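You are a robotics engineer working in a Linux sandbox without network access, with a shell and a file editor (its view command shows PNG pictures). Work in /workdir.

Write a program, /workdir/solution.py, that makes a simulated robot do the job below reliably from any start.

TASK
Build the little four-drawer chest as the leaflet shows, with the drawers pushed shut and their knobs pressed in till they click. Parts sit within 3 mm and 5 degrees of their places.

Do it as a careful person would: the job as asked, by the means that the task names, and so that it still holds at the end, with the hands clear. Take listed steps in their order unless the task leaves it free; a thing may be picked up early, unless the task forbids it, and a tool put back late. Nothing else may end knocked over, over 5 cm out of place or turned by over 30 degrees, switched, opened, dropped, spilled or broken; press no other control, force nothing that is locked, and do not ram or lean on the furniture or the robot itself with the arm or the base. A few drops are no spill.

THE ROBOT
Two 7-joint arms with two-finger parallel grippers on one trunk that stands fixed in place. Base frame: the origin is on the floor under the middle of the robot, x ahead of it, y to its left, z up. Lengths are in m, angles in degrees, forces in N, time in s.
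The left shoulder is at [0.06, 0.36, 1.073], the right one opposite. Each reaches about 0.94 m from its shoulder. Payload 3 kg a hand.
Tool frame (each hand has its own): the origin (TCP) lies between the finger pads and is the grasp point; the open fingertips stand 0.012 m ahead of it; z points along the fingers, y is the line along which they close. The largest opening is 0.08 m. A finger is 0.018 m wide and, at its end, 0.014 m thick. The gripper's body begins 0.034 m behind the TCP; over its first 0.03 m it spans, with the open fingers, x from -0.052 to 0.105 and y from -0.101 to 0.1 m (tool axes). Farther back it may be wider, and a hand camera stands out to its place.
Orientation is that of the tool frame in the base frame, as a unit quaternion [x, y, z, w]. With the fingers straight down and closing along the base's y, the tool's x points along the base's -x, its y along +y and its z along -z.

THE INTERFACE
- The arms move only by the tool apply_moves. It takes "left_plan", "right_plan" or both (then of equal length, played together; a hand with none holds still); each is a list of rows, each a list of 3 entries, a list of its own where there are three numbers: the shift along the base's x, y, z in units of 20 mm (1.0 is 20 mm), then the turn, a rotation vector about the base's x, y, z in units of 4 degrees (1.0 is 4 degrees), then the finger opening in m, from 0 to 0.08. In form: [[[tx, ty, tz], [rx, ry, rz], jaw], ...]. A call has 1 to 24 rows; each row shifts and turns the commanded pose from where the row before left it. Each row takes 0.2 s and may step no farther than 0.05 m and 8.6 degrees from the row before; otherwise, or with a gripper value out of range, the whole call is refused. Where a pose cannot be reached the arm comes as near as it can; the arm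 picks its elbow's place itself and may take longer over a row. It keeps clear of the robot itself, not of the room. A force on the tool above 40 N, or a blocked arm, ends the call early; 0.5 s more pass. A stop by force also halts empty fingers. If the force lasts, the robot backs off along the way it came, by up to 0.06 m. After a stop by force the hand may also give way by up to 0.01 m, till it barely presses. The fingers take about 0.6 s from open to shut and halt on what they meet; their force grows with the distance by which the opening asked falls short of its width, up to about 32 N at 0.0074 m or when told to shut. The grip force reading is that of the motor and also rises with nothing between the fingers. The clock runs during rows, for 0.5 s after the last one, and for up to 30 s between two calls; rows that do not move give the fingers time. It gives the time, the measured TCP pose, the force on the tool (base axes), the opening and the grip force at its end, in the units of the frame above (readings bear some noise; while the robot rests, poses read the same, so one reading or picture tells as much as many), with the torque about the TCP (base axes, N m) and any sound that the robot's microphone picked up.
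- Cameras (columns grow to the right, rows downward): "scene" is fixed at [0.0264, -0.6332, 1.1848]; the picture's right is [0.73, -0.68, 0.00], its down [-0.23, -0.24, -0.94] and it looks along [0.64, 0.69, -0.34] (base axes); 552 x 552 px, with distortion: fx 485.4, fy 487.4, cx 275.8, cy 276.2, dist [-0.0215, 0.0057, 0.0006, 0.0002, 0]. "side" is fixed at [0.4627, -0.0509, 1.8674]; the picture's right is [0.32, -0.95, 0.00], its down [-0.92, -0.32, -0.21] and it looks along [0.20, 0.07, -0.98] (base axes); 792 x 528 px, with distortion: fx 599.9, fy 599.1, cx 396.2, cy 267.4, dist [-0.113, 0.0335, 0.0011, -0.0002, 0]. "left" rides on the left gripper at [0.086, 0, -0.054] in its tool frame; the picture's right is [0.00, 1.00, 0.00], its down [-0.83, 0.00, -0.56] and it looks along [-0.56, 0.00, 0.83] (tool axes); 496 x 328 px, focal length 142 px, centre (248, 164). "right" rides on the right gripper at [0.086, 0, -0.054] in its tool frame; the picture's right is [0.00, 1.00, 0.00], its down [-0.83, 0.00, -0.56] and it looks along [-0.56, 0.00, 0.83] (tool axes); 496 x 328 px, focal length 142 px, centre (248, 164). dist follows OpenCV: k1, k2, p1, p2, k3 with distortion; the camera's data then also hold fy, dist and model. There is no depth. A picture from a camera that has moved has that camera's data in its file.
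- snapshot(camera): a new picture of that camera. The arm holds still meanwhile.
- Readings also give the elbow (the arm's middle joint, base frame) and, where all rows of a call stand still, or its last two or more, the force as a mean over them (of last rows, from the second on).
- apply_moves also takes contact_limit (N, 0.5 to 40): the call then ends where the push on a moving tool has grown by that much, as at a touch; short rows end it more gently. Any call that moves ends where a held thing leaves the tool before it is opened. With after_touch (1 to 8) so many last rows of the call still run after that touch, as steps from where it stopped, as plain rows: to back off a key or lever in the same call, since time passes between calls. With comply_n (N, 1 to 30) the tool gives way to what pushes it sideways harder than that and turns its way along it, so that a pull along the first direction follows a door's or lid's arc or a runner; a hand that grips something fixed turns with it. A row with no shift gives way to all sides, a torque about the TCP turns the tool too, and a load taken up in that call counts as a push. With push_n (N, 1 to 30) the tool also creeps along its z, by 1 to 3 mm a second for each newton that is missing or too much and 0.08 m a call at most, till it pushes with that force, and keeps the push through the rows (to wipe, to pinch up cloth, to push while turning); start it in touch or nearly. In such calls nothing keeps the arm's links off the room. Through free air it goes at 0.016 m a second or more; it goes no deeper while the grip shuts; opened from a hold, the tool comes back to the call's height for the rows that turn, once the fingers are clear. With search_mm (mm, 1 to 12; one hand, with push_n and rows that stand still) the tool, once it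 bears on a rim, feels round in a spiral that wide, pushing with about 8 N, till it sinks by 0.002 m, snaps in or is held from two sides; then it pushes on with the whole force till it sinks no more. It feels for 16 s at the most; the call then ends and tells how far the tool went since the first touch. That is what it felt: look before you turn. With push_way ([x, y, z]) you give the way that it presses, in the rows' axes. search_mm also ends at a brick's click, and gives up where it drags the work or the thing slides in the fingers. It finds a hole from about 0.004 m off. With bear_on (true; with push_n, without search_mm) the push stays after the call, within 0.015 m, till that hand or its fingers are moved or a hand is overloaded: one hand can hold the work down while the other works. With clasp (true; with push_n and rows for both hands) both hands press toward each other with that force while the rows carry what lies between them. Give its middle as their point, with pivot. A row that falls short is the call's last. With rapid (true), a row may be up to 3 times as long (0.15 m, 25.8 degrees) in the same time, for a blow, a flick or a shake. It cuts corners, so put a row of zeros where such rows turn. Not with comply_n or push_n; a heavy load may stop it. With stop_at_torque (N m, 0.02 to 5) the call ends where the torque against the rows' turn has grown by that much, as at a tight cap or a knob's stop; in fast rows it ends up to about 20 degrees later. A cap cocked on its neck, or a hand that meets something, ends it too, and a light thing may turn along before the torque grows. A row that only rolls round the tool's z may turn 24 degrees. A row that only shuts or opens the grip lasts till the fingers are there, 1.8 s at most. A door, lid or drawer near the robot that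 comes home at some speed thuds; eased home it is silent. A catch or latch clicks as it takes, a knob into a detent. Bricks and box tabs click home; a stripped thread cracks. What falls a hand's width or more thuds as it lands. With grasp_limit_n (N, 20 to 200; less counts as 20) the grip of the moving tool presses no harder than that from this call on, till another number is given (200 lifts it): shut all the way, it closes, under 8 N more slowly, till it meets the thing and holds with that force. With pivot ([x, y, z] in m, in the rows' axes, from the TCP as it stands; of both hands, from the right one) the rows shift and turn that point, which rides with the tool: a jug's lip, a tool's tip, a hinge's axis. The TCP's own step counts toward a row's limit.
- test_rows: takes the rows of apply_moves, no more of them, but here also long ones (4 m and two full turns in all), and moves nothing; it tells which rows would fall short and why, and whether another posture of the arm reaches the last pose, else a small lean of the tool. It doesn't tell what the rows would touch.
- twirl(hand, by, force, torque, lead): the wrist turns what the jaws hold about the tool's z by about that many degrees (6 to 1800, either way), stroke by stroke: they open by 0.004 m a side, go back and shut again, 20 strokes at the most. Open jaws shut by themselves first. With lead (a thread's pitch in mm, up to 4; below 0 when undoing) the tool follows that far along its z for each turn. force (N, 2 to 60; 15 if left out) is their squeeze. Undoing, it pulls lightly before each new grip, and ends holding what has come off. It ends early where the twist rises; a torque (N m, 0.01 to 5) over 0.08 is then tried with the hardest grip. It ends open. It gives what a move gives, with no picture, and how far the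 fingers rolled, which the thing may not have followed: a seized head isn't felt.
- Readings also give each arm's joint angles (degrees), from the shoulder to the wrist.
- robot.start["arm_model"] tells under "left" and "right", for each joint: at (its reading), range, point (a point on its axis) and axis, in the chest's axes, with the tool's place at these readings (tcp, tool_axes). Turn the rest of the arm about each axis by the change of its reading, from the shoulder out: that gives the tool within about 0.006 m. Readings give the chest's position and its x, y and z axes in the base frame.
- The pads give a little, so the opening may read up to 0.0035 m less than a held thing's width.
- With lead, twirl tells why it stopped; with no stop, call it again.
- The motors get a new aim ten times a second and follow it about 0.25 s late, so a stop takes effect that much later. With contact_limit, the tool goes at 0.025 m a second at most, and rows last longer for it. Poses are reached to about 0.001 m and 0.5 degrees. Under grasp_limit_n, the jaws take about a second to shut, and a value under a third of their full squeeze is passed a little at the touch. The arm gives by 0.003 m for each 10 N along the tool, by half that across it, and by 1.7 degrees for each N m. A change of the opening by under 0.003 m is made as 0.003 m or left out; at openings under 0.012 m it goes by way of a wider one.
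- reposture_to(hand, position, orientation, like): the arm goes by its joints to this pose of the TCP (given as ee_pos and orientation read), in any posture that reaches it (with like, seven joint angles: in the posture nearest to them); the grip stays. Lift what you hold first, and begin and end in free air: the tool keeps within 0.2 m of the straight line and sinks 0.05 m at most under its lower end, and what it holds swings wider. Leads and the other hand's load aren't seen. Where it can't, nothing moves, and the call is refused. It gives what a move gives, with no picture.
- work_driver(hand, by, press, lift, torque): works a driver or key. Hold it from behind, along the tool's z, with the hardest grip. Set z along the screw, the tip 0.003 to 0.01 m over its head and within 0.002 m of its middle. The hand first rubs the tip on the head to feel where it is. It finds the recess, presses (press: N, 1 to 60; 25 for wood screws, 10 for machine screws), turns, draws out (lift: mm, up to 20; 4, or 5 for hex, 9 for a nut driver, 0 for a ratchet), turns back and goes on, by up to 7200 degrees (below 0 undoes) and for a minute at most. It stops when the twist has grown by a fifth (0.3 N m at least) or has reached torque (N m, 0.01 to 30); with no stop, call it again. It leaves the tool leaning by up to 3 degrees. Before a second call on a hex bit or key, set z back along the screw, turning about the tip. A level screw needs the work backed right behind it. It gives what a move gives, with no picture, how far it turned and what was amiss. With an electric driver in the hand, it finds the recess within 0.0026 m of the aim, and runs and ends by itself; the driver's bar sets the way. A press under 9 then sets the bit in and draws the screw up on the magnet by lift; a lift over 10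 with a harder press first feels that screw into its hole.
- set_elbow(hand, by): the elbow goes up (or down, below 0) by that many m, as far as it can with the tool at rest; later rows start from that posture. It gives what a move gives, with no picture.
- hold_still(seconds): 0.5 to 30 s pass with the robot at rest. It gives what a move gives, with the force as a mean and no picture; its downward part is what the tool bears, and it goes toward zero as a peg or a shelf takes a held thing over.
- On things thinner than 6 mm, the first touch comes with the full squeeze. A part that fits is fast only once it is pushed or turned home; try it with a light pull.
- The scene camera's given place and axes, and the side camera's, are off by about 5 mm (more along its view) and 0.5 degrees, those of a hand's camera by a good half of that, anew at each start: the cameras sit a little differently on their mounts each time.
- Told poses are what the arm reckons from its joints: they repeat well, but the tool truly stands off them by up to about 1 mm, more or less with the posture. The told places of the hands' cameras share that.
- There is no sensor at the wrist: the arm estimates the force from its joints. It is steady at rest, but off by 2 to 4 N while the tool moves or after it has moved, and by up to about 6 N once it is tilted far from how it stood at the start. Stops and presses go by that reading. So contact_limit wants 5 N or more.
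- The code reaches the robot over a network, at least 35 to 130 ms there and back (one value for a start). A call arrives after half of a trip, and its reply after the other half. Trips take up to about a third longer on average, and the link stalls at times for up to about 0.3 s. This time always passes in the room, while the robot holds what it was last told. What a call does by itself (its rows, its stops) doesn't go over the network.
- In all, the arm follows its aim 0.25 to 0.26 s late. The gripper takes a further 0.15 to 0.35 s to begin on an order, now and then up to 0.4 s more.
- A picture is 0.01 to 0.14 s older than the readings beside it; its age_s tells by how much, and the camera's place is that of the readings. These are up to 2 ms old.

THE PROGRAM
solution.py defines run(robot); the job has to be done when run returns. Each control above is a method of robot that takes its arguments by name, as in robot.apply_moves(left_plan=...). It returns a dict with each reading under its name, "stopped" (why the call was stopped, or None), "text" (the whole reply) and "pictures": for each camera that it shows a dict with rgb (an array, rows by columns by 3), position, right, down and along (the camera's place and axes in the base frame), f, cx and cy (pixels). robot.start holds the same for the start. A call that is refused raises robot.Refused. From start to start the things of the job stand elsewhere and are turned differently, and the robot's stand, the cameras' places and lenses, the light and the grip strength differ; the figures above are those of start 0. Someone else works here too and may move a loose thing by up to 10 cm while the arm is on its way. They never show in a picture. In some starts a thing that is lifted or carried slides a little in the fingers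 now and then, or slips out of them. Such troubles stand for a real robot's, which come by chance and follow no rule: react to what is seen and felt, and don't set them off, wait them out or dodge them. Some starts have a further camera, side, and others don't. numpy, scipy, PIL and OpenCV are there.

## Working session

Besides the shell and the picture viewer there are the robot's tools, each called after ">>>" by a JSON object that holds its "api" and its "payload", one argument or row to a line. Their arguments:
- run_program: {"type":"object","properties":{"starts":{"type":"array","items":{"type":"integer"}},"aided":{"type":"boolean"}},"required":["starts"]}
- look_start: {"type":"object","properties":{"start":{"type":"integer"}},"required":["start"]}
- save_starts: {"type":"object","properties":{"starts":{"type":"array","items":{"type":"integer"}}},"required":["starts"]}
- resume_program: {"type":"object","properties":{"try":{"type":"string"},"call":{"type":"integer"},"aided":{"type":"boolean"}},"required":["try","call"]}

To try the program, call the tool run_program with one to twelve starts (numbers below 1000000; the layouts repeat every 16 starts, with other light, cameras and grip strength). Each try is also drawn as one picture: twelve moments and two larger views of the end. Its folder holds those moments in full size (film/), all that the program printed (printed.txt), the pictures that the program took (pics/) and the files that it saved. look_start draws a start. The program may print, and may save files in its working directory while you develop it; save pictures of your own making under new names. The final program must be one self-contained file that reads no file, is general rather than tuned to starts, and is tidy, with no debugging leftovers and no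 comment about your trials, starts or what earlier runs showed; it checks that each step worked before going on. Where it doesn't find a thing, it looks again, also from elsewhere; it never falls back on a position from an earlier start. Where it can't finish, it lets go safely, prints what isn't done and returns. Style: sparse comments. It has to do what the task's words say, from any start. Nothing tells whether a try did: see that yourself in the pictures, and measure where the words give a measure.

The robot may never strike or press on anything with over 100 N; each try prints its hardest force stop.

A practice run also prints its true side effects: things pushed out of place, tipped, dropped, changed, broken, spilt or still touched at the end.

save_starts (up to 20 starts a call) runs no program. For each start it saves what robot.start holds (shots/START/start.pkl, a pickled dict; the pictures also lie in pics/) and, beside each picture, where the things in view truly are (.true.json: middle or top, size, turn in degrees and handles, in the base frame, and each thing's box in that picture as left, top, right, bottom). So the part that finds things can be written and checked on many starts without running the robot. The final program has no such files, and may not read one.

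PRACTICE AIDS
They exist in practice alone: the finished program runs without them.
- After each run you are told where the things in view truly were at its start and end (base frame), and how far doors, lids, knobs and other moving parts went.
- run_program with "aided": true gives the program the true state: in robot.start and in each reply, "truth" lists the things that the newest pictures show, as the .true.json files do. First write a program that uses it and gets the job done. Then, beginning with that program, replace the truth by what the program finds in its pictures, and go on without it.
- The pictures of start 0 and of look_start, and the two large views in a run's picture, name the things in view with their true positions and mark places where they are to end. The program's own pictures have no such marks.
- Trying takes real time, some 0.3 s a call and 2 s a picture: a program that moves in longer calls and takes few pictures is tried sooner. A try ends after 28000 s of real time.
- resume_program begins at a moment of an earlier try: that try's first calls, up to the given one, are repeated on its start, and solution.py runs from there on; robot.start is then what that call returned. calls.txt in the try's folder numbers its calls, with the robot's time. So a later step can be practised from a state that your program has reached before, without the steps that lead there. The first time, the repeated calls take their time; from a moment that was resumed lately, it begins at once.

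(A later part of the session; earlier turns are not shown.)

```bash
cd /workdir && cat q6.py; python3 q6.py 2>&1 | tail -40 | cut -c1-200
```

```text
from lib import *
for d in sorted(glob.glob('runs/0*')):
    try: E=loadall(d+'/troubles.pkl')
    except Exception: continue
    L=[l for l in open(d+'/trace.txt') if l[0]!='#']
    for e in E:
        if 'slipped' in e['msg']:
            s=e['state']; t=s['time_s']; prev=[l for l in L if float(l.split()[0])<t-0.01][-1]; h='left' if prev.split()[1]=='l' else 'right'
            p=np.array(re.search(r'\[([-\d. ]+)\] r',prev).group(1).split(),float)
            print(d[5:],e['msg'][4:16],'dt %.1f'%(t-float(prev.split()[0])),np.round(np.array(s[h+'_ee_pos'])*1e3-p),s[h+'_gripper_width'],(s['stopped'] or '')[:110], re.findall('heard.*',s['text']))
026_start12 top slipped  dt 1.7 [ -0.   0. 120.] 0.0 stopped in row 6 (left hand): the held thing left the tool; the commanded pose is now the measured one []
027_start12 middle panel dt 1.8 [ -0.   0. 106.] 0.0 stopped in row 5 (left hand): the held thing left the tool; the commanded pose is now the measured one []
027_start12 top slipped  dt 1.4 [ 0. -0. 94.] 0.0 stopped in row 5 (left hand): the held thing left the tool; the commanded pose is now the measured one []
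027_start14 top slipped  dt 1.5 [ 0. -0. 86.] 0.0 stopped in row 5 (left hand): the held thing left the tool; the commanded pose is now the measured one []
027_start14 drawer slipp dt 2.3 [-17.   0.  28.] 0.044 stopped in row 9 (right hand): the held thing left the tool; the commanded pose is now the measured one []
027_start5 middle panel dt 1.8 [-0. -0. 73.] 0.0 stopped in row 4 (left hand): the held thing left the tool; the commanded pose is now the measured one []
027_start5 middle panel dt 1.8 [-0.  1. 92.] 0.0 stopped in row 5 (left hand): the held thing left the tool; the commanded pose is now the measured one []
027_start5 back panel s dt 1.5 [-0.  0. 87.] 0.0 stopped in row 4 (left hand): the held thing left the tool; the commanded pose is now the measured one []
027_start5 top slipped  dt 1.6 [-0.  0. 79.] 0.0 stopped in row 4 (left hand): the held thing left the tool; the commanded pose is now the measured one []
030_start20 right side p dt 1.8 [ 0.  0. 86.] 0.0 stopped in row 4 (left hand): the held thing left the tool; the commanded pose is now the measured one []
030_start24 right side p dt 2.5 [  2.  -8. 115.] 0.0 stopped in row 8 (left hand): the held thing left the tool; the commanded pose is now the measured one ['heard: thud']
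033_start27 left side pa dt 0.5 [-0. -0.  0.] 0.0 stopped in row 1 (left hand): the held thing left the tool; the commanded pose is now the measured one []
040_start33 drawer slipp dt 1.7 [-51. -52.   6.] 0.0 stopped in row 7 (right hand): the held thing left the tool; the commanded pose is now the measured one []
040_start42 drawer slipp dt 3.1 [-30.  -1.  41.] 0.0 stopped in row 12 (right hand): the held thing left the tool; the commanded pose is now the measured one []
040_start44 dowel slippe dt 1.5 [ 0.  0. 79.] 0.0 stopped in row 4 (left hand): the held thing left the tool; the commanded pose is now the measured one []
040_start44 drawer slipp dt 1.8 [  0. -75.   7.] 0.0 stopped in row 7 (right hand): the held thing left the tool; the commanded pose is now the measured one []
040_start47 dowel slippe dt 1.2 [  9. -40.  15.] 0.0 stopped in row 4 (right hand): the held thing left the tool; the commanded pose is now the measured one []
040_start47 left side pa dt 5.7 [  59. -290.   26.] 0.0 stopped in row 24 (left hand): the held thing left the tool; the commanded pose is now the measured one []
```

```bash
cd /workdir && python3 tv.py 040_start47 200 240 all | cut -c1-150 | head -40; echo; python3 tv.py 033_start27 0 2000 all | grep -B12 "TROUBLE.*slipped" | cut -c1-150 | head -30
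```

```text
201.2 l n3 {cl: 6} [767 11.1 772.9] r[-179.9 22.1 91.6] F[-0.5 0.8 0.8] w547 TOUCH3
202.3 l n3 {p: 8} [766.8 11.3 772.8] r[-179.9 22.2 91.6] F[-3.6 0.9 7.9] w547 
204.9 l n10 {p: 8} [728.1 19 772.4] r[180 22.3 90.4] F[1.9 -1.3 9.3] w543 
206.3 l n4 [726 20 817.1] r[-179.9 22.3 90.1] F[1.1 -0.1 -1] w547 
#S v36 plinth m0.63 [732.9 18.8 740.5] r[-89.5] T[0.1 -0.8 -0.5]
# # fit_panel
211.6 l n20 [675 377.2 896.3] r[179.9 -0.2 178.7] F[-0.1 -1.5 0.2] w317 
#S v37 left m0.62 [674.8 376.7 749.2] r[-90.9] T[-0.7 0.3 -0.2]
213.4 l n5 [674.6 376.5 874.7] r[-179.9 -0.1 179.1] F[-0.2 1.2 -0.2] w317 
#S v38 left m0.63 [674.6 376.6 749.3] r[-91.2] T[-0.5 0.4 -0.3]
215.8 l n8 {cl: 6} [674.9 376.4 839.2] r[-179.9 -0.1 179.1] F[0.8 -0.2 0.2] w317 
217.0 l n1 [674.1 376.8 838.8] r[-179.9 -0.1 179.1] F[0.2 0.7 0.3] w120 
217.9 l n2 [674 376.8 838.8] r[-179.9 -0.1 179.1] F[0.4 0.7 0] w120 
219.5 l n5 [674.8 376.6 851.2] r[-179.9 -0.1 179.1] F[-0.6 0 -1.3] w120 
# TROUBLE the left slipped out of the fingers
229.2 l n16 [735.1 86.6 950] r[179.9 9.9 120] F[0 0.3 -0.2] w794 
233.4 l n17 [734.6 86.2 899.9] r[-179.7 10.1 179.7] F[-0.6 1 0.7] w794 
237.5 l n16 [735.1 86 949.8] r[179.9 10 -119.7] F[-0.5 1.3 -0.7] w794 

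# # fit_panel
168.9 r set_e n0 {hand: right, by: 0.25} [410.7 -360 1088.6] r[179.8 0.2 179.9] F[1.2 -0.3 -1.1] w600 right hand out of reach, approached as far as th
170.2 l set_e n0 {hand: left, by: 0.25} [727 65 817.2] r[179.8 22.1 90.1] F[0.7 1.6 0.2] w552 left hand out of reach, approached as far as the arm can
175.1 l n20 [673.5 412.7 893] r[-179.5 -0 -177.8] F[0.6 0 -0.4] w320 
#S v25 left m0.99 [673.1 413 746.8] r[-87.8] T[-0.3 -1 2.2]
176.7 l n5 [673.7 412.9 873] r[-179.7 -0 -177.9] F[-0.4 -0.5 -0.2] w320 
#S v26 left m0.94 [673.2 413.1 747] r[-87.9] T[-0.3 -1.1 2]
179.0 l n8 {cl: 6} [674.1 412 836.8] r[-179.7 -0 -177.9] F[-0.2 -0.2 2.2] w320 
180.1 l n1 [673.1 412.5 836.5] r[-180 0.3 -177.9] F[0.2 0.4 1.7] w120 
181.1 l n2 [673.1 412.5 836.5] r[-180 0.3 -177.9] F[0.2 0.3 1.9] w120 
182.6 l n5 [673.8 412.5 848.7] r[-180 0.3 -177.9] F[0.4 0.3 -1] w120 
188.2 l n24 [731.2 133.9 951.5] r[179.9 0.3 -177.4] F[0.3 1.4 0.3] w044 heard: thud
# TROUBLE the left slipped out of the fingers
```

View /workdir/runs/040_start47/film.png

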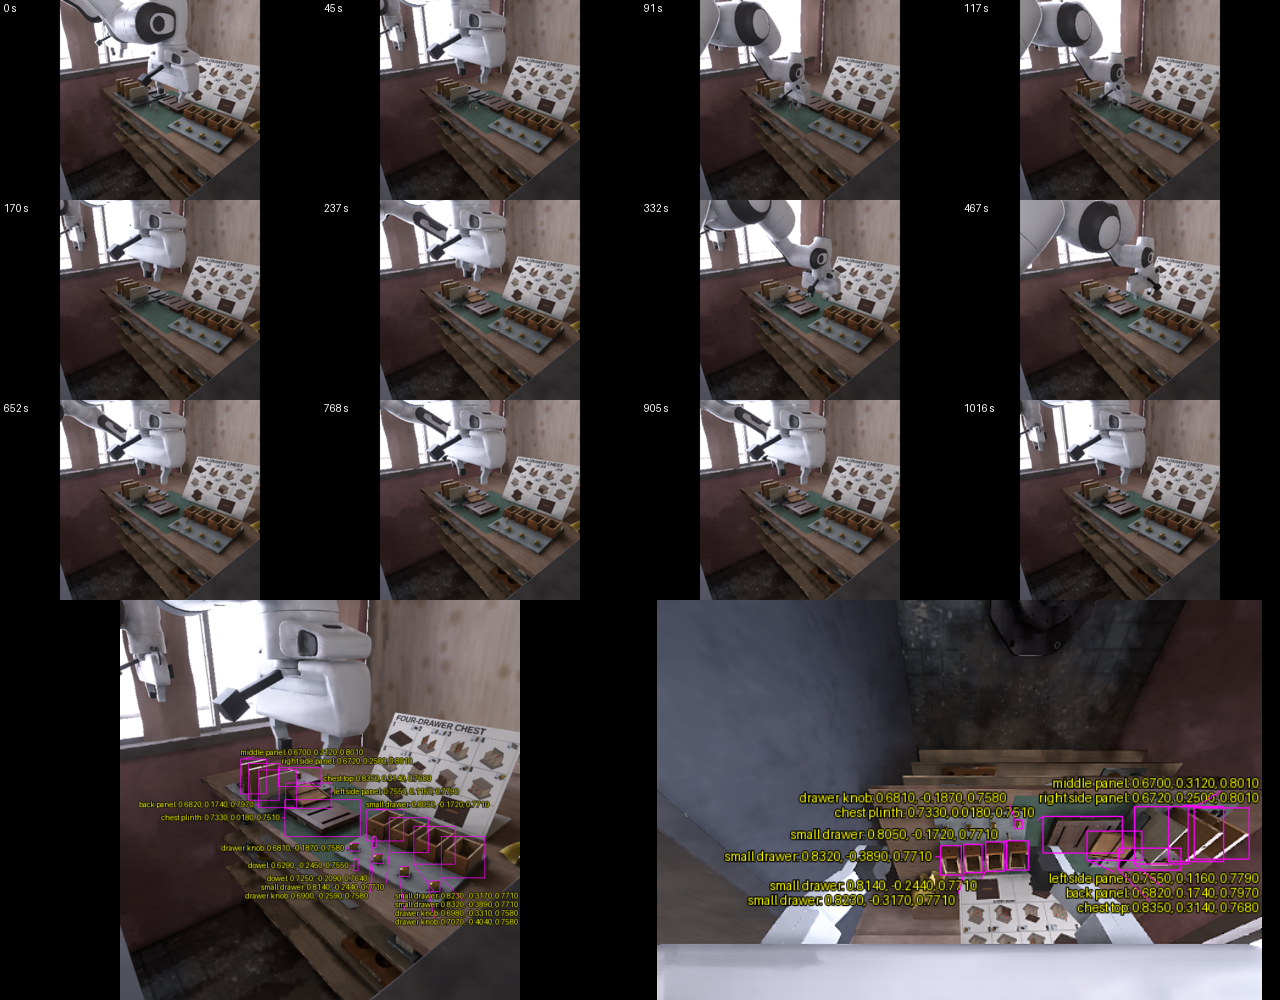

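```bash
cd /workdir && python3 tv.py 040_start42 373 760 | cut -c1-135 | awk 'NR<=75'
```

```text
#S v65 plinth m0.83 [674.8 116.8 739.4] r[-90] T[1.2 0.2 0.6]
379.7 l n6 [717.6 116.2 892.1] r[-179.8 0.3 0.3] F[-0.5 0.7 -0.1] w000 
381.1 l n3 {cl: 6} [717.9 116.3 884.4] r[-179.8 0.3 0.5] F[-0.2 1 0.5] w000 TOUCH3
382.5 l n4 {p: 26, bear_on: True} [718.4 115.9 884.3] r[180 -0.2 0.5] F[-6.3 2.1 24.8] w000 
#S v66 drawer m0.64 [782 -141.8 748.4] r[-89.4] T[0 -2.2 0.8]
#S v67 drawer m0.66 [782 -141.7 748.3] r[-89.8] T[0 -2.3 0.9]
396.2 r n8 {cl: 6} [738.8 -141.7 789.6] r[180 -47 0.6] F[2 1.6 0.1] w591 
# TROUBLE the drawer slipped out of the fingers
414.6 r n14 [645.8 -142.3 1058.8] r[-179.6 -46.9 0.4] F[-1.6 0.4 -0.1] w000 
419.6 r repos n0 {hand: right} [645.3 -142.6 1059.8] r[180 9.9 120.2] F[0.6 -0.3 0.1] w000 
#S v71 plinth m0.80 [675.5 116.2 739.5] r[-90.1] T[1.5 -0.2 0.5]
447.8 l n1 [716.5 117.3 891.9] r[-179.8 -0.2 -0.2] F[-0.8 0.8 -0.3] w000 
449.2 l n3 {cl: 6} [716.7 117.1 884.3] r[-179.8 -0.1 -0.2] F[-0.3 1.2 -0.1] w000 TOUCH3
450.6 l n4 {p: 26, bear_on: True} [717.1 116.5 884.3] r[-180 -0.3 -0.2] F[-5.2 3.2 25.9] w000 
451.5 r set_e n0 {hand: right, by: 0.25} [409.6 -358.6 1089.8] r[-180 0.1 -179.8] F[0.8 -1 -0.4] w799 right hand out of reach, approach
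#S v72 drawer m0.64 [781.6 -288 748.4] r[-89.7] T[0.4 -1 0.8]
#S v73 drawer m0.63 [782.1 -287.9 748.2] r[-89.8] T[-0.1 -1.1 1]
465.9 r n8 {cl: 6} [738.9 -288.1 789.3] r[179.8 -47 0.7] F[1.4 0.8 0.6] w591 
# test r n3 right hand would fall short: row 2, 3 (row 2: the arm would meet the other arm; short by 0.129 m and 0.0 degre
#H v74 drawer m0.66 off [0.2 0.1 0.9] r[0.1 0 -0.2] T[0.4 -1.1 0.6]
#S v74 plinth m0.57 [679 116.5 739.2] r[-90] T[-1 -1.5 0.8]
#H v75 drawer m0.74 off [0.2 0.3 1.2] r[0.4 -0 -0.2] T[-0.1 -0.8 0.8]
#S v75 plinth m0.65 [678.9 116.3 738.9] r[-90.5] T[-0.9 -1.3 1.1]
#H v76 drawer m0.69 off [0.2 0.3 1.3] r[0.3 -0 -0.2] T[-0.2 -0.8 0.6]
#S v76 plinth m0.64 [679.3 116.1 738.7] r[-90.6] T[-1.3 -1.1 1.3]
488.6 r n3 {cl: 6} [536.5 151.2 800.7] r[-180 -46.7 -0.4] F[0.7 1.7 1.9] w537 
490.4 r n6 {cl: 6} [560.9 151.1 800.7] r[180 -46.4 -0.5] F[-1.7 0.1 3] w537 
492.3 r n7 {cl: 10} [593.8 151 801.6] r[-180 -46.3 -0.6] F[0 -1 3] w537 
# # shut
498.7 r n3 [558.8 150.4 786.8] r[-179.6 -47 -0.5] F[0.5 1 0.5] w000 
501.9 r n12 {cl: 7} [614.8 151 786.7] r[-179.6 -46.9 -0.5] F[0.5 0.4 -0.3] w000 TOUCH12
#S v77 plinth m0.50 [679.3 116.2 738.9] r[-90.3] T[-0.3 -1.2 1.1]
# # fit_drawer
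#S v78 drawer m0.62 [752.8 -140.1 748.3] r[-87.5] T[-0.8 -1.9 1]
#S v79 drawer m0.62 [752.4 -140 748.3] r[-87.1] T[-0.4 -2 1]
513.0 r n8 {cl: 6} [708.9 -142.3 788.8] r[179.8 -47.2 2.9] F[0.8 0.1 -0.5] w586 
#H v80 drawer m0.66 off [0 -3.5 -10.3] r[-0.8 0.1 -0] T[-0.4 -0.6 0.2]
#S v80 plinth m0.60 [679 115.9 739.1] r[-90.4] T[-0 -0.9 0.9]
#H v81 drawer m0.72 off [-0.5 -7.6 -14.6] r[-4.8 0.2 0.2] T[0.4 -1 0.9]
#S v81 plinth m0.54 [680.3 116.4 739.1] r[-90.8] T[0.7 -0.4 0.9]
#H v82 drawer m0.65 off [-0.9 -14.7 -16.3] r[-8.1 0.2 0.4] T[-0.1 -1.6 1.8]
#S v82 plinth m0.64 [681.9 117 738.7] r[-90.5] T[0.1 -1 1.3]
#H v83 drawer m0.68 off [-0.7 -21.5 -17.2] r[-12.2 0.1 0.4] T[-1 -1.3 2.6]
#S v83 plinth m0.62 [682.1 116.7 738.7] r[-90.8] T[-0.1 -0.7 1.3]
532.5 r n1 [537.8 84.7 813.3] r[-179.7 -59.3 -1.2] F[-16.5 -4.6 10.1] w540 
533.5 r n2 {cl: 6} [538.6 84.6 812.7] r[-180 -59.2 -1.2] F[0 0.5 -1.1] w537 TOUCH2
534.6 r n3 {p: 9} [541.2 85.2 813.9] r[180 -58.8 -0.9] F[-8.6 0.2 2.1] w537 
535.3 r n1 [541.2 85 813.2] r[-179.3 -59.3 -1.5] F[-0.1 1.7 -1.8] w537 
536.1 r n1 {cl: 6} [536.8 83.5 815.5] r[-179.3 -59.3 -1.5] F[1.8 0.2 -1] w537 
537.3 r n8 {cl: 6} [541.7 84 815.6] r[-179.4 -59.3 -1.5] F[1.6 2.9 -0.4] w537 TOUCH3
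538.4 r n3 {p: 9} [542.8 84.6 816.6] r[-179.4 -58.8 -1.2] F[-8.5 -0.8 5.3] w537 
539.1 r n1 [542.3 84.2 816.1] r[-179.7 -59.3 -1.2] F[-2.2 1.5 2.8] w537 
540.1 r n2 {cl: 6} [540 83.8 812.5] r[-179.7 -59.3 -1.2] F[-1.4 2.7 3.1] w537 
541.1 r n7 {cl: 6} [539.9 83.8 811.8] r[-179.9 -59.2 -1.1] F[-1.3 0.7 0.9] w537 TOUCH2
542.2 r n3 {p: 9} [540.7 84.5 811.8] r[-179.7 -58.9 -0.9] F[-8.2 -1.4 3.9] w537 
543.0 r n1 [540 83.9 811] r[-179.4 -59.2 -1.8] F[1.3 0.8 -0.7] w537 
543.7 r n1 {cl: 6} [537.8 82.5 814.3] r[-179.2 -59.3 -1.9] F[0.5 1.2 -0.3] w537 
544.9 r n8 {cl: 6} [541.3 83.1 814.3] r[-179.4 -59 -1.5] F[0.6 1.1 0.5] w537 TOUCH3
546.0 r n3 {p: 9} [543 83.7 815.4] r[-179.8 -58.8 -0.7] F[-8.2 -0.8 5.1] w537 
546.8 r n1 [542.3 83.1 814.3] r[-179.1 -59.1 -1.6] F[-1.5 3.7 0.5] w537 
547.5 r n1 {cl: 6} [540.4 84.1 813.3] r[-179.5 -59.2 -1.6] F[2.1 1 0] w537 
548.6 r n7 {cl: 6} [542.3 85 813.4] r[-179.5 -59.2 -1.6] F[1.5 0.1 0.6] w537 TOUCH3
549.8 r n3 {p: 9} [544.5 85.8 815.2] r[-179.3 -58.8 -1.4] F[-8.3 -2.4 6] w537 
550.5 r n1 [544 85.1 814.2] r[-179.7 -59 -1.2] F[0.1 1.7 -0.1] w537 
551.3 r n1 {cl: 6} [541.9 83.7 816.4] r[-180 -59.1 -1.2] F[-0.3 1.7 -1] w537 
552.5 r n7 {cl: 6} [545.3 84.2 816.5] r[-180 -59 -1.2] F[1.7 1.2 -1.6] w537 TOUCH3
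553.6 r n3 {p: 9} [547.2 84.6 818] r[180 -58.7 -0.9] F[-9.6 -2.4 5] w537 
554.3 r n1 [546.4 84.1 816.4] r[-179.7 -59.2 -1.2] F[-0.2 1.3 -0.6] w537 
555.3 r n2 {cl: 6} [543.6 84 811.1] r[-179.6 -59.2 -1.1] F[-0.4 1.5 -0.7] w537 
556.3 r n6 {cl: 6} [544.8 84.3 810.6] r[-179.7 -59.2 -1.2] F[0.6 0.2 -1.1] w537 TOUCH2
557.5 r n3 {p: 9} [545.9 84.3 811.6] r[-179.5 -58.7 -1] F[-8 0.4 2.6] w537 
558.2 r n1 [545.4 84 810.8] r[-180 -59.3 -1.2] F[-0.9 0.7 -0.1] w537 
559.2 r n2 {cl: 6} [542.3 84.2 818.1] r[-179.9 -59.5 -1.4] F[0.2 0.9 -1.4] w537 
560.5 r n7 {cl: 6} [548.1 84.3 818.3] r[-180 -59.3 -1.2] F[-0.1 0.3 -0.1] w537 TOUCH4
561.6 r n3 {p: 9} [549.6 84.5 819.5] r[179.8 -58.8 -0.8] F[-9.9 -3.4 5.8] w537 
```

```bash
cd /workdir && python3 tv.py 040_start42 655 735 all | cut -c1-125 | grep -v "{cl: 6}\|{p: 9}" | awk 'NR<=42'; echo ....; python3 tv.py 040_start42 890 960 all | cut -c1-125 | head -40
```

```text
656.4 r n7 [532.9 83.6 816.6] r[179.6 -59.2 -0.4] F[1.5 1.5 -0.9] w540 
# TROUBLE the drawer does not go into its opening
661.8 r n23 [718.1 -141.5 830.3] r[178.9 -60.1 3] F[-7.2 -1.1 19.9] w540 
# TROUBLE the right hand did not get to its place
662.8 r n2 [719.7 -141.9 819.8] r[-179.8 -59.2 2.4] F[-3.7 -0.1 22.8] w540 
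#H v92 drawer m0.23 off [-0.7 -21.8 -18.8] r[-12.2 0.1 0.4] T[13.4 -1.7 -30.3]
664.6 r n5 [718.9 -141.6 812] r[-179.8 -59.2 2.4] F[-6.8 0.4 23.4] w537 
665.7 r n4 {cl: 5} [720.5 -142.5 805.1] r[-179.6 -58.7 2.2] F[1.1 1.9 0] w540 TOUCH3
666.9 r n1 [720 -142.7 805.8] r[180 -58.3 2.6] F[1.4 1.1 -1.2] w591 
667.6 r n1 [720 -142.7 805.8] r[180 -58.3 2.6] F[1.3 1.1 -1.2] w591 
669.1 r n4 [719.5 -142.3 845.3] r[180 -58.3 2.6] F[0.5 -0.3 -0.4] w591 
# TROUBLE the drawer is not where it was
#S v93 drawer m0.42 [752.4 -140 748.3] r[-87.1] T[28.6 -0 -13]
670.9 l n5 [716.3 117.7 906.6] r[-179.9 -0.3 -0.2] F[0.5 0.4 -1.1] w000 
676.5 l n24 [558.2 241.7 1089.1] r[179.7 -0.3 92.4] F[0.4 -0.1 -1.8] w000 
679.9 l n14 [409.9 360.4 1089.9] r[179.8 0.2 -179.8] F[0.5 -0.8 -0.6] w000 
683.0 r n13 [644.7 -143.3 1059.5] r[180 -58.3 2.6] F[1.5 2.2 0.7] w591 
687.2 r repos n0 {hand: right} [645.5 -140.1 1059.3] r[-179.9 10.1 120.1] F[1.1 0.8 -1] w591 
691.3 r n13 [753 -140.5 899.9] r[179.9 10.1 120.1] F[-0.6 0.7 -1.2] w799 
694.6 r n13 [751.8 -139.6 899.7] r[-180 9.8 -179.8] F[0.2 1.1 -0.2] w799 
698.0 r n13 [752 -139.6 899.5] r[179.8 9.9 -119.8] F[-0.2 1.6 0.4] w799 
704.1 r n21 [409.2 -358.4 1089.5] r[179.9 -0.3 -179.7] F[1.4 1 -0.9] w799 
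709.7 l n24 [724.1 115.1 1077.8] r[180 0 29.8] F[-1.6 0.9 -0.1] w000 
711.4 l n6 [723.7 115 933.6] r[180 0 29.8] F[-0.4 0.3 -0.8] w000 
712.2 l n1 [723.1 116.1 933.6] r[180 0 29.8] F[-0.4 0.4 -1.3] w000 
#S v97 plinth m0.66 [679.9 115.5 739.6] r[-90.1] T[1.1 -0.5 0.4]
714.6 l n6 [722.9 117.1 891.8] r[180 0 29.8] F[0 0.6 -1.4] w000 
717.2 l n4 {p: 26, bear_on: True} [724.4 116.4 884.5] r[179.9 -0.1 29.8] F[-7.9 4.4 25.5] w000 
718.2 r set_e n0 {hand: right, by: 0.25} [408.4 -358.5 1089.6] r[179.9 -0.3 -179.5] F[-0.2 0.5 -2.3] w799 right hand out of r
720.2 r n3 [407.8 -358.2 1059.4] r[179.9 -0.3 -179.7] F[0.3 0.1 -0.5] w799 
723.1 r repos n0 {hand: right} [629 -252.1 1059.8] r[179.7 -47 2.6] F[0.4 0.4 0.7] w799 
726.8 r n15 [629.3 -145.4 835] r[-179.5 -46.9 1.8] F[0.7 0.9 0.5] w591 
#S v98 drawer m0.70 [720.8 -141.6 748.4] r[-87.5] T[0.2 -1.4 0.8]
728.8 r n5 [651.5 -144.3 814.1] r[179.7 -47 2.4] F[1 1.2 -0.4] w591 
#S v99 drawer m0.64 [721.3 -141.9 748.2] r[-87.8] T[-0.3 -1.1 1.1]
732.8 r n1 [678 -143.8 789.8] r[179.7 -47.2 2.4] F[0.8 2.1 2] w537 
733.7 r n2 [678 -143.9 789.8] r[179.7 -47.2 2.4] F[0.6 1.9 2.2] w537 
....
890.7 r n1 [563.6 81.9 852.8] r[-179.7 -47 -0.8] F[0.4 1.9 0.1] w000 
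892.0 r n3 [564.8 81.9 838.6] r[-179.6 -47 -0.9] F[1 1.4 0.4] w000 
895.3 r n12 {cl: 7} [621.6 81.1 838.9] r[-179.7 -47 -0.8] F[-1.7 0.3 1.1] w000 TOUCH12
896.6 r n4 [571.6 82.2 838.5] r[-179.7 -47 -0.8] F[1.6 1.1 0.3] w000 
#S v118 plinth m0.74 [685.5 114.6 739.2] r[-90.4] T[0.5 -1.6 0.8]
# # fit_knob
900.2 r n9 [596.9 -69 813.3] r[179.5 -47 0.1] F[-0.2 2.5 -1.3] w300 
#S v119 knob m0.50 [656.9 -69 757.5] r[-90] T[0.1 -1 0.5]
902.0 r n5 [624.7 -68.7 787.8] r[179.5 -46.9 0.1] F[-0.2 1.8 -1] w300 
#S v120 knob m0.56 [657.7 -68.7 757.6] r[-89.9] T[-0.7 -1.3 0.4]
903.9 r n6 {cl: 6} [647.3 -69.2 768.1] r[179.5 -46.9 0.1] F[0.1 2.3 -0.9] w300 
905.0 r n1 [647.3 -69 768.6] r[179.5 -47 0.1] F[1 1.3 0.9] w167 
906.0 r n2 [647.3 -69 768.6] r[179.5 -47 0.1] F[1.4 1.3 1.4] w167 
909.3 r n14 [615 -69.2 809.8] r[179.5 -46.9 0.1] F[-0.2 2.8 -1.4] w167 
912.1 r n11 [574.8 81.6 794.1] r[-179.7 -47.1 -0.6] F[0.3 1.5 0.7] w167 
#H v121 knob m0.47 off [0 -0.1 -0] r[-0] T[0 -0.7 1.2]
#S v121 plinth m0.74 [686.3 113.9 739.3] r[-90.5] T[-0.3 -0.9 0.7]
913.4 r n1 [581.9 79.9 793.9] r[-179.6 -47 -0.7] F[-0.5 2.9 -1.2] w167 
#H v122 knob m0.48 off [0 -0 -0] r[-0] T[0.1 -1 0.3]
#S v122 plinth m0.70 [686.3 114 739.3] r[-90.5] T[-0.3 -1 0.7]
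915.6 r n6 {cl: 6} [610.1 80.2 794.1] r[-179.7 -47 -0.8] F[-0.5 1.8 -1.6] w167 
917.1 r n3 {cl: 6} [620 80.4 794.6] r[-179.6 -46.8 -0.5] F[0.3 3.1 -0.4] w167 heard: snap | TOUCH3
918.0 r n1 [619.5 80.3 794] r[-179.6 -46.8 -0.5] F[0.2 3.1 -1.3] w297 
918.8 r n1 [619.5 80.3 794.1] r[-179.6 -46.8 -0.5] F[0.2 3.1 -1.3] w297 
920.3 r n5 [575.2 80.5 794.5] r[-179.6 -46.8 -0.5] F[1.7 3 -0.3] w297 
# # fit_knob
923.0 r n9 [595.7 -141.8 813.3] r[179.9 -46.9 0.2] F[0.8 1.3 -1.4] w297 
# TROUBLE the knob is not where it was
#S v123 knob m0.37 [656.1 -141.8 757.5] r[-90.2] T[0.9 -74.2 0.5]
924.7 l n5 [725.6 115.5 906.1] r[179.9 -0.1 29.5] F[0.5 -0.2 -2.5] w000 
930.3 r n24 [489.7 -267.1 1088.7] r[-156.5 -16.3 -111.4] F[0.2 1.3 -1.3] w297 
934.0 r n12 [409.7 -360.3 1089] r[-180 0.2 -179.7] F[-0.5 1.4 0.6] w297 
934.8 r n1 [410.2 -359.2 1090.4] r[179.9 -0.3 -180] F[-0.9 2 1.5] w297 
939.0 l n17 [656.3 -142.7 899.9] r[179.9 9.9 120.5] F[-0.6 1.2 -1.5] w799 
944.5 l n24 [408.9 360.6 1089.7] r[179.9 0.1 -179.7] F[-0.2 1.3 -2] w799 
949.2 r n20 [656.7 -141.8 900] r[179.8 9.6 179.9] F[-1.2 0.6 0.2] w797 
952.6 r n13 [656.1 -142.4 900] r[179.8 10.1 -119.7] F[0.8 1.3 -1.5] w797 
# noroute r [410.1 -359 1089.5] r[180 0 -179.8]
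955.7 r n8 [645.1 -142.5 1059.9] r[179.6 9.9 -119.6] F[0.1 2.4 -1.3] w797 
958.0 r repos n0 {hand: right} [409.8 -359.2 1089.5] r[179.9 0.1 -179.5] F[0.3 1.7 -0.7] w797 
```

```bash
cd /workdir && cat > q10.py <<'EOF'
import glob,re,numpy as np,collections,sys
M=collections.defaultdict(list)
for d in sorted(glob.glob('runs/0[3-9]*')):
    try: L=open(d+'/trace.txt').read().split('\n')
    except: continue
    last=None
    for l in L:
        m=re.match(r'# held v(\d+) (.*) m([\d.]+) off \[(.*?)\] r\[(.*?)\](?: TRUE\[(.*?)\])?',l)
        if m:
            name=m[2].split()[0]; off=np.array(m[4].split(),float); tr=np.array((m[6] or '0 0 0').split(),float); M[name].append(float(m[3]))
            if (np.abs(off).max()>3.5 or np.abs(tr).max()>4) and last!=(d,name,int(m[1])-1): print(d[5:],'v'+m[1],name,m[3],off,'r',m[5],'T',tr)
            if (np.abs(off).max()>3.5 or np.abs(tr).max()>4): last=(d,name,int(m[1]))
for k,v in M.items(): print(k,len(v),np.percentile(v,[0,2,10,50]).round(2))
EOF
python3 q10.py | cut -c1-150; cat src/d_visionb.py
```

```text
030_start17 v88 dowel 0.87 [ 0.9 -0.1 -3.9] r  0.  0. -0. T [1.1 2.6 6.4]
030_start20 v47 right 0.82 [-0.1 -4.   0.1] r -3.5  0.1 -0.1 T [-1.6  0.1  0.3]
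030_start20 v61 right 0.71 [-0.  -2.6  4.5] r -1.5  0.  -0.1 T [-1.3  0.6 -3.6]
030_start20 v77 right 0.68 [-0.1 -3.3  5.1] r -1.8  0.1 -0.1 T [-0.8  1.6 -2.8]
030_start26 v49 dowel 0.90 [-0.4  0.5 -2.4] r  0. -0.  0. T [-1.3 -0.7  4.4]
033_start26 v43 middle 0.86 [-0.   3.7 -1.4] r  1.7 -0.1 -0.  T [-1.7 -1.7  3.2]
040_start33 v51 dowel 0.32 [ 4.6 -0.2 -0.1] r  0. -0.  0. T [ 2.5 -1.7  1.4]
040_start42 v80 drawer 0.66 [  0.   -3.5 -10.3] r -0.8  0.1 -0.  T [-0.4 -0.6  0.2]
040_start44 v106 knob 0.53 [-0.  -4.7  0.2] r -0.  0. -0. T [ 8.1 -0.5  0.4]
040_start44 v121 knob 0.53 [-0.  -4.6  0.2] r -0. -0. -0. T [ 8.3 -0.5  0.2]
040_start44 v132 knob 0.51 [0.  5.  0.2] r 0. 0. 0. T [-2.5 -0.4  0.3]
dowel 78 [0.21 0.25 0.37 0.8 ]
left 42 [0.69 0.72 0.81 0.85]
right 84 [0.55 0.55 0.65 0.82]
middle 48 [0.66 0.67 0.72 0.8 ]
back 28 [0.77 0.79 0.88 0.97]
top 20 [0.63 0.63 0.64 0.7 ]
drawer 93 [0.12 0.15 0.52 0.69]
knob 73 [0.33 0.33 0.36 0.51]


# ---------------------------------------------------------------- searching the bench

class Chart:
    """Views laid onto level planes over a stretch (x0, x1, y0, y1) of a frame."""

    def __init__(self, views, origin, stretch, cell=2 * MM, scene=()):
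        self.views, self.origin, self.cell, self.scene = views, origin, cell, scene
        self.corner = np.array([stretch[0], stretch[2]])
        self.size = (int((stretch[1] - stretch[0]) / cell) // 4 * 4, int((stretch[3] - stretch[2]) / cell) // 4 * 4)
        self.layers = {}

    def points(self, cells, z):
        cells = np.reshape(cells, (-1, 2))
        return move(self.origin, np.c_[self.corner + cells * self.cell, np.full(len(cells), z)])

    def laid(self, view, z, image=None):
        """The view's picture on the plane, and per cell a weight that grows with its sharpness."""
        c = move(inv(view.camera), self.points([(0, 1), (1, 0), (0, 0)], z))
        lens = np.array([[view.f, 0, view.centre[0]], [0, view.f, view.centre[1]], [0, 0, 1]])
        picture = cv2.warpPerspective(view.rgb if image is None else image, lens @ (c - [c[2], c[2], 0 * c[2]]).T,
                                      self.size[::-1], flags=cv2.INTER_LINEAR | cv2.WARP_INVERSE_MAP)
        coarse = np.mgrid[1.5:self.size[0]:4, 1.5:self.size[1]:4].transpose(1, 2, 0)
        points = self.points(coarse, z)
        ray = view.camera[:3, 3] - points
        weight = view.sees(points, self.scene, 8) * (np.maximum(ray[:, 2], 0) / (ray ** 2).sum(1)) ** 3
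        return picture, cv2.resize(weight.reshape(coarse.shape[:2]).astype(np.float32), self.size[::-1])

    def blend(self, z, feature, floor=10.0):
        total = count = 0
        for view in self.views:
            picture, weight = self.laid(view, z)
            total, count = total + feature(picture) * weight[..., None], count + weight[..., None]
        return total / (count + floor)

    def spectrum(self, z):
        level = int(round(z / (2 * MM)))
        if level not in self.layers:
            edges = cv2.GaussianBlur(self.blend(level * 2 * MM, edge_map), (0, 0), 0.7)
            self.layers[level] = fft.fft2(-edges[..., 0] + 1j * edges[..., 1], self.padded)
        return self.layers[level]

    @property
    def padded(self):
        return tuple(fft.next_fast_len(n + 60) for n in self.size)

    def scan(self, shape, rest, yaws, count):
        """The best places (score, pose) for a shape that lies as rest tells, by its upper edges."""
        eye = move(inv(rest), UP * 10)
        points, tangents, outward, _ = shape.outline(eye)
        keep = ~shape.hides(eye, points + 2e-4 * outward) & (np.abs(tangents @ rest[2, :3]) < 0.5)
        keep &= outward @ rest[2, :3] > -0.1
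        points, normals = move(rest, points[keep]), tangents[keep] @ rest[:2, :3].T
        bins = np.round((points[:, 2] - points[:, 2].max()) / (7 * MM))
        groups = [bins == b for b in np.unique(bins) if (bins == b).mean() > 0.12]
        spots, angles = points[:, 0] + 1j * points[:, 1], -(normals[:, 0] + 1j * normals[:, 1]) ** 2
        best, best_yaw = np.full(self.size, -1.0), np.zeros(self.size)
        for yaw in yaws:
            spin, product = np.exp(1j * np.radians(yaw)), 0
            for group in groups:
                cells, stamp = spots[group] * spin / self.cell, np.zeros(self.padded, np.complex64)
                np.add.at(stamp, (np.round(cells.real).astype(int), np.round(cells.imag).astype(int)),
                          angles[group] * spin ** 2)
                product = product + self.spectrum(np.median(points[group, 2])) * fft.fft2(stamp).conj()
            score = fft.ifft2(product).real[:self.size[0], :self.size[1]] / sum(g.sum() for g in groups)
            best_yaw[score > best] = yaw
            best = np.maximum(best, score)
        return [(best[i, j], frame(self.points((i, j), 0)[0], self.origin[:3, :3]) @ turn("z", best_yaw[i, j]) @ rest)
                for i, j in peaks(best, 9, count)]


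def peaks(score, width, count):
    cells = np.argwhere((score == ndimage.maximum_filter(score, width)) & (score > 0))
    return cells[np.argsort(-score[tuple(cells.T)])[:count]]


def greenness(rgb):
    r, g, b = np.log(cv2.GaussianBlur(rgb, (0, 0), 0.8) + 5).transpose(2, 0, 1)
    signs = [(2 * g - r - b - 0.1) / 0.12, (g - r + 0.04) / 0.06, (g - b) / 0.04, (g - 3.6) / 0.3]
    return np.clip(np.min(signs, 0), 0, 1)[..., None]


def paleness(rgb):
    r, _, b = np.log(cv2.GaussianBlur(rgb, (0, 0), 1) + 15).transpose(2, 0, 1)
    disc = cv2.getStructuringElement(cv2.MORPH_ELLIPSE, (9, 9))
    warmer, lighter = (cv2.morphologyEx(x, cv2.MORPH_TOPHAT, disc) for x in (r - b, r))
    return (np.clip(warmer + 0.25 * lighter, 0, 0.25) * np.clip((0.75 - r + b) / 0.2, 0, 1))[..., None]


def glint(rgb):
    red = np.log(cv2.GaussianBlur(rgb[..., 0], (0, 0), 0.7) + 15)
    disc = cv2.getStructuringElement(cv2.MORPH_ELLIPSE, (7, 7))
    return np.clip(cv2.morphologyEx(red, cv2.MORPH_TOPHAT, disc), 0, 0.7)[..., None]


def brassiness(rgb):
    r, g, b = np.log(cv2.GaussianBlur(rgb, (0, 0), 1) + 15).transpose(2, 0, 1)
    return (np.clip(2 * g - r - b - 0.05, 0, 0.25) * np.clip((r - g) / 0.04, 0, 1))[..., None]


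def find_mat(views, z):
    """The frame at the middle of the mat's front edge, x pointing into the bench; None if no mat shows."""
    chart = Chart(views, np.eye(4), (-0.1, 1.3, -1.1, 1.1), 5 * MM)
    green = ndimage.binary_opening(chart.blend(z, greenness, 0.3)[..., 0] > 0.5)
    labels, _ = ndimage.label(ndimage.binary_dilation(green, iterations=5))
    sizes = np.bincount(labels[green], minlength=1)
    if sizes.max() * chart.cell ** 2 < 0.01:
        return None
    points = chart.points(np.argwhere(green & (labels == sizes.argmax())), z)
    bearing, options = np.degrees(np.arctan2(*points.mean(0)[1::-1])), []
    for yaw in bearing + np.arange(-40, 40.1, 0.5):
        x, y, _ = move(turn("z", -yaw), points).T
        front = np.percentile(x, 0.3)
        middle = np.percentile(y, [1, 99]).mean()
        options.append((np.exp((front - np.maximum(x, front)) / 0.02).sum(), turn("z", yaw) @ frame((front, middle, z))))
    return max(options, key=lambda o: o[0])[1]


def bench_height(views, mat):
    """The level at which the views agree best on the mat's outline."""
    chart = Chart(views, mat, (-0.2, 0.5, -0.4, 0.4), 4 * MM)
    outlines = [greenness(view.rgb)[..., 0] for view in views]
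    levels, scores = np.arange(-0.15, 0.15, 4 * MM), []
    for z in levels:
        laid = [chart.laid(view, z, outline) for view, outline in zip(views, outlines)]
        maps = np.array([(g - cv2.GaussianBlur(g, (0, 0), 2)) * (w > 1) for g, w in laid])
        scores.append((maps.sum(0) ** 2).sum() / ((maps ** 2).sum() + 1e-6))
    return mat[2, 3] + levels[np.argmax(scores)]
```

```bash
cd /workdir && cat src/d_vision.py
```

```text
# ---------------------------------------------------------------- vision

MOUNT = frame((0.086, 0, -0.054), np.array([[0, 1, 0], [-0.8269, 0, -0.5624], [-0.5624, 0, 0.8269]]).T)
BODY_ROW = 268
FINGER_LINES = [((10.6, 2, 7.9), (10.6, 13, 7.9)), ((10.6, 8, -3.7), (10.6, 8, 5.9)),
                ((10.6, 13.1, -3.7), (10.6, 13.4, 5.9)), ((10.8, 16.6, -9.7), (11.7, 23.5, -22.2)),
                ((7.6, 8, -5.7), (-5.4, 8, -5.7)), ((-8.4, 3, -5.7), (-8.4, 8, -5.7))]


class Thing:
    """A part and its pose: in the base frame, or in the tool frame of the hand that holds it."""

    def __init__(self, name, shape, pose=None, hand=None):
        self.name, self.shape, self.pose, self.hand = name, shape, pose, hand
        self.match, self.count = 0.0, 0


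class Eye:
    """A hand's camera; its mount is refined from what it sees."""

    def __init__(self, hand):
        self.hand, self.pose = hand, MOUNT.copy()


class View:
    def __init__(self, picture, eye, jaw, other_tool=None):
        self.eye, self.jaw = eye, jaw
        self.rgb = np.asarray(picture["rgb"], np.float32)
        self.rgb = self.rgb * (100 / max(self.rgb[:BODY_ROW].mean(), 20)) ** 0.5
        axes = np.array([picture[k] for k in ("right", "down", "along")]).T
        self.tool = frame(picture["position"], Rotation.from_matrix(axes).as_matrix()) @ inv(MOUNT)
        self.tools = {hand: self.tool if hand == eye.hand else other_tool for hand in HANDS}
        self.f, self.centre = picture["f"], np.array([picture["cx"], picture["cy"]]) - 0.5
        j = jaw / 2 / MM
        finger = [(-10.5, 10.5, j, j + 16, -12, 13), (-12, 12, j + 2, j + 29, -60, -9)]
        self.fingers = np.array(finger + [(a, b, -d, -c, e, f) for a, b, c, d, e, f in finger]).reshape(-1, 3, 2) * MM

    @property
    def camera(self):
        return self.tool @ self.eye.pose

    def edge_map(self):
        return cv2.GaussianBlur(edge_map(self.rgb), (0, 0), 0.7)

    def parent(self, thing):
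        return self.tools[thing.hand] if thing.hand else np.eye(4)

    def placed(self, thing):
        return self.parent(thing) @ thing.pose

    def project(self, points):
        c = move(inv(self.camera), points)
        return c[..., :2] / np.maximum(c[..., 2:], 1e-3) * self.f + self.centre

    def onto_level(self, pixels, z):
        pixels = np.atleast_2d(pixels)
        rays = np.c_[(pixels - self.centre) / self.f, np.ones(len(pixels))] @ self.camera[:3, :3].T
        origin = self.camera[:3, 3]
        return origin + rays * (z - origin[2]) / np.minimum(rays[:, 2:], -1e-3)

    def sees(self, points, things=(), border=4):
        u, v = self.project(points).T
        seen = (u > border) & (u < self.rgb.shape[1] - 1 - border) & (v > border) & (v < BODY_ROW)
        origin = self.camera[:3, 3]
        seen[seen] = ~boxes_hide(self.fingers, self.eye.pose[:3, 3], move(inv(self.tool), points[seen]))
        for thing in things:
            if thing.pose is None or not seen.any():
                continue
            back = inv(self.placed(thing))
            eye, local = move(back, origin), move(back, points[seen])
            bounds = np.c_[thing.shape.low, thing.shape.high][None]
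            hidden = boxes_hide(bounds, eye, local)
            if hidden.any():
                hidden[hidden] = thing.shape.hides(eye, local[hidden])
                seen[seen] = ~hidden
        return seen

    def sample(self, pixels, image=None):
        pixels = pixels.astype(np.float32)
        return cv2.remap(self.rgb if image is None else image, pixels[..., 0], pixels[..., 1], cv2.INTER_CUBIC,
                         borderMode=cv2.BORDER_REPLICATE)

    def edges(self, thing, scene=(), crowd=2.0):
        """The visible edge samples of a thing: own points, pixels, pixel normals, line numbers and axes (3: none)."""
        T = self.placed(thing)
        points, tangents, outward, line = thing.shape.outline(move(inv(T), self.camera[:3, 3]))
        keep = self.sees(move(T, points + 1e-4 * outward), [thing] + [s for s in scene if s is not thing])
        points, tangents, line = points[keep], tangents[keep], line[keep]
        pixels = self.project(move(T, points))
        step = self.project(move(T, points + MM * tangents)) - pixels
        normals = unit(step)[:, ::-1] * [1, -1]
        keep = np.linalg.norm(step, axis=1) > 0.1
        if crowd and len(pixels) > 1:
            i, j = cKDTree(pixels).query_pairs(crowd + 1.5, output_type="ndarray").T
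            gap = np.abs(((pixels[i] - pixels[j]) * normals[i]).sum(1))
            clash = (line[i] != line[j]) & (gap < crowd) & (np.abs((normals[i] * normals[j]).sum(1)) > 0.9)
            keep[i[clash]] = keep[j[clash]] = False
        way = np.where(np.abs(tangents).max(1) > 0.999, np.abs(tangents).argmax(1), 3)
        return points[keep], pixels[keep], normals[keep], line[keep], way[keep]

    def find_edges(self, pixels, normals, line, reach):
        """For each sample, the offset along its normal to the likeliest picture edge, and that edge's strength."""
        offsets = np.arange(-np.ceil(reach) - 1.5, np.ceil(reach) + 1.6, 0.5)
        grid = pixels[:, None] + offsets[None, :, None] * normals[:, None]
        along = normals[:, None, ::-1] * [1, -1]
        profile = sum(self.sample(grid + s * along) for s in (-1, 0, 1)) / 3
        slope = (profile[:, 2:] - profile[:, :-2]) / (0.5 + profile.mean((1, 2), keepdims=True) / 200)
        total, count = slope.copy(), np.ones(len(slope))
        for k in (1, 2):
            same = (line[k:] == line[:-k]) & (np.linalg.norm(pixels[k:] - pixels[:-k], axis=1) < 7)
            for here, there in ((slice(k, None), slice(None, -k)), (slice(None, -k), slice(k, None))):
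                total[here] += slope[there] * same[:, None, None]
                count[here] += same
        size = np.linalg.norm(total, axis=2) / count[:, None]
        before, peak, after = size[:, :-2], size[:, 1:-1], size[:, 2:]
        offsets = offsets[2:-2]
        merit = np.where((peak > before) & (peak >= after), peak ** 0.7 * np.exp(-(offsets / reach) ** 2), 0)
        rows, best = np.arange(len(size)), merit.argmax(1)
        a, b, c = before[rows, best], peak[rows, best], after[rows, best]
        offset = offsets[best] + np.clip(0.25 * (c - a) / np.maximum(2 * b - a - c, 1e-6), -0.25, 0.25)
        return offset, np.where(merit[rows, best] > 0, b, 0)


def edge_map(image):
    """Edges as vectors: their length is the strength, up to 1, their angle twice that of the gradient."""
    soft = cv2.GaussianBlur(image, (0, 0), 0.6)
    gx, gy = (cv2.Sobel(soft, -1, dx, 1 - dx, scale=1 / 8) for dx in (1, 0))
    size = np.sqrt((gx * gx + gy * gy).sum(2)) + 1e-6
    scale = size * (size + 7 + soft.mean(2) / 14)
    return np.dstack([(gx * gx - gy * gy).sum(2), 2 * (gx * gy).sum(2)]) / scale[..., None]


def doubled(normals):
    return np.c_[normals[:, 0] ** 2 - normals[:, 1] ** 2, 2 * normals[:, 0] * normals[:, 1]]


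def sigmas(x, y, z, rx, ry, rz, axes=np.eye(3)):
    """How unsure a pose is, in mm and degrees along and about the axes; as a matrix that makes steps of unit noise."""
    return linalg.block_diag(axes, axes) * np.maximum(np.r_[np.array([x, y, z]) * MM, np.radians([rx, ry, rz])], 1e-6)


def hinged(spread, T):
    """The spread of a pose T that turns about its parent's origin instead of its own."""
    return np.vstack([spread[:3] + np.cross(spread[3:].T, T[:3, 3]).T, spread[3:]])


ON_BENCH = sigmas(20, 20, 0, 0, 0, 10)


def fit(views, free, scene=(), reaches=(3, 2, 1.2)):
    """Refines the poses of the things and eyes in free ({item: sigmas of its first guess}) from the views' edges."""
    items = list(free)
    things = [t for t in items if isinstance(t, Thing)]
    scene = list(dict.fromkeys(things + list(scene)))
    first = [item.pose.copy() for item in items]
    prior = linalg.block_diag(*(np.linalg.inv(free[item]).T @ np.linalg.inv(free[item]) for item in items))
    for reach in reaches:
        found = []
        for view, thing in itertools.product(views, things):
            points, pixels, normals, line, way = view.edges(thing, scene)
            if len(points):
                offset, strength = view.find_edges(pixels, normals, line, reach)
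                spacing = np.linalg.norm(np.gradient(pixels, axis=0), axis=1) if len(pixels) > 1 else 1
                weight = np.clip((strength - 3) / 15, 0, 1) * np.clip(spacing / 3, 0.1, 1)
                weight /= 1 + 0.13 * np.bincount(line, weight)[line]  # the samples of a line share part of their error
                target, worth = pixels + offset[:, None] * normals, np.bincount(line)[line] ** -0.5
                found.append((view, thing, points, target, normals, weight, strength, way, worth))
        for scale in (reach * 0.6, reach * 0.4, reach * 0.3):
            H = prior.copy()
            g = prior @ np.concatenate([between(T, item.pose) for T, item in zip(first, items)])
            for view, thing, points, target, normals, weight, *_ in found:
                error, blocks = edge_errors(view, thing, points, target, normals)
                J = np.hstack([blocks.get(item, np.zeros((len(error), 6))) for item in items])
                w = weight / (1 + (error / scale) ** 2) ** 2 / 0.7 ** 2
                H += J.T @ (J * w[:, None])
                g += J.T @ (w * error)
            for item, step in zip(items, np.linalg.solve(H, -g).reshape(-1, 6)):
                item.pose = nudged(item.pose, step)
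    for thing in things:
        grade(thing, [f for f in found if f[1] is thing])


def grade(thing, found):
    """Sets a thing's match: the share of its edges that show, with most weight on the way they show least in."""
    thing.match, thing.count = 0.0, sum(len(f[2]) for f in found)
    if found:
        hits = np.concatenate([(np.abs(edge_errors(*f[:5])[0]) < 0.7) & (f[6] > 6) for f in found])
        ways, worth = (np.concatenate([f[i] for f in found]) for i in (7, 8))
        shown, whole = np.bincount(ways, hits * worth), np.bincount(ways, worth)
        telling = whole > 0.08 * whole.sum()
        thing.match = float(2 * shown.sum() / whole.sum() + (shown[telling] / whole[telling]).min()) / 3


def edge_errors(view, thing, points, target, normals):
    T, camera = view.placed(thing), view.camera
    world = move(T, points)
    c = move(inv(camera), world)
    ray = c[:, :2] / c[:, 2:]
    error = ((ray * view.f + view.centre - target) * normals).sum(1)
    slope = (np.c_[normals, -(normals * ray).sum(1)] * view.f / c[:, 2:]) @ camera[:3, :3].T
    R, Q = view.parent(thing)[:3, :3], view.tool[:3, :3]
    return error, {thing: np.c_[slope @ R, np.cross(world - T[:3, 3], slope) @ R],
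                   view.eye: -np.c_[slope @ Q, np.cross(world - camera[:3, 3], slope) @ Q]}


def guesses(views, thing, spread, scene=(), count=3, tries=3000):
    """The few distinct poses within spread of the thing's own whose edges fall best on those of the views."""
    steps = np.random.default_rng(0).uniform(-1, 1, (tries, 6)) @ spread.T
    steps[0] = 0
    turns, score = Rotation.from_rotvec(steps[:, 3:]).as_matrix() @ thing.pose[:3, :3], np.zeros(tries)
    for view in views:
        points, _, normals, line, _ = view.edges(thing, scene, crowd=0)
        if len(points):
            worth = np.cumsum(np.bincount(line)[line] ** -0.5)
            some = np.searchsorted(worth, np.linspace(0, worth[-1], 150))
            placed = points[some] @ turns.transpose(0, 2, 1) + (thing.pose[:3, 3] + steps[:, :3])[:, None]
            found = view.sample(view.project(move(view.parent(thing), placed)), view.edge_map)
            score += (found * doubled(normals[some])).sum((1, 2)) * worth[-1]
    size, best = thing.shape.radius, []
    while len(best) < count and score.max() > -np.inf:
        best.append(steps[score.argmax()])
        score[np.linalg.norm((steps - best[-1]) * [1, 1, 1, size, size, size], axis=1) < 3 * MM] = -np.inf
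    return [nudged(thing.pose, step) for step in best]


def best_fit(views, thing, poses, spread, scene=()):
    """Fits the thing from each of the poses and keeps the outcome that matches best."""
    outcomes = []
    for thing.pose in poses:
        fit(views, {thing: spread}, scene)
        outcomes.append((thing.match, thing.count, thing.pose))
    thing.match, thing.count, thing.pose = max(outcomes, key=lambda o: o[0] * o[1] / (o[1] + 10))
    return thing.match


def locate(views, thing, spread, scene=(), count=3):
    return best_fit(views, thing, guesses(views, thing, spread, scene, count), spread / 2, scene)


def refine(view, thing, near, spreads, scene):
    """Fits the thing where it is thought to be; a pose within one of the spreads has to match clearly better."""
    before = thing.pose
    outcomes = [(best_fit([view], thing, [before], near, scene), 0, thing.pose)]
    for spread in spreads:
        if max(match for match, *_ in outcomes) < 0.85:
            thing.pose = before
            starts = guesses([view], thing, spread, scene)
            outcomes.append((best_fit([view], thing, starts, near, scene), 0.05 + 0.05 * len(outcomes), thing.pose))
    thing.match, _, thing.pose = max(outcomes, key=lambda o: o[0] - o[1])
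    return thing.match


def calibrate_on_fingers(view):
    """Sets the camera's place on its hand from where the fingertips show in the picture."""
    wires = [np.add(line, (0, view.jaw / 2 / MM, 0)) * (1, side, 1) for line in FINGER_LINES for side in (-1, 1)]
    fingers, bare = Thing("fingers", Shape(wires=wires), np.eye(4), view.eye.hand), copy.copy(view)
    bare.fingers = view.fingers[:0]
    starts = guesses([bare], fingers, sigmas(9, 9, 9, 0, 0, 0), tries=8000)
    if best_fit([bare], fingers, starts, sigmas(3, 3, 3, 0, 0, 0)) > 0.4:
        view.eye.pose = inv(fingers.pose) @ view.eye.pose
    return fingers.match
```

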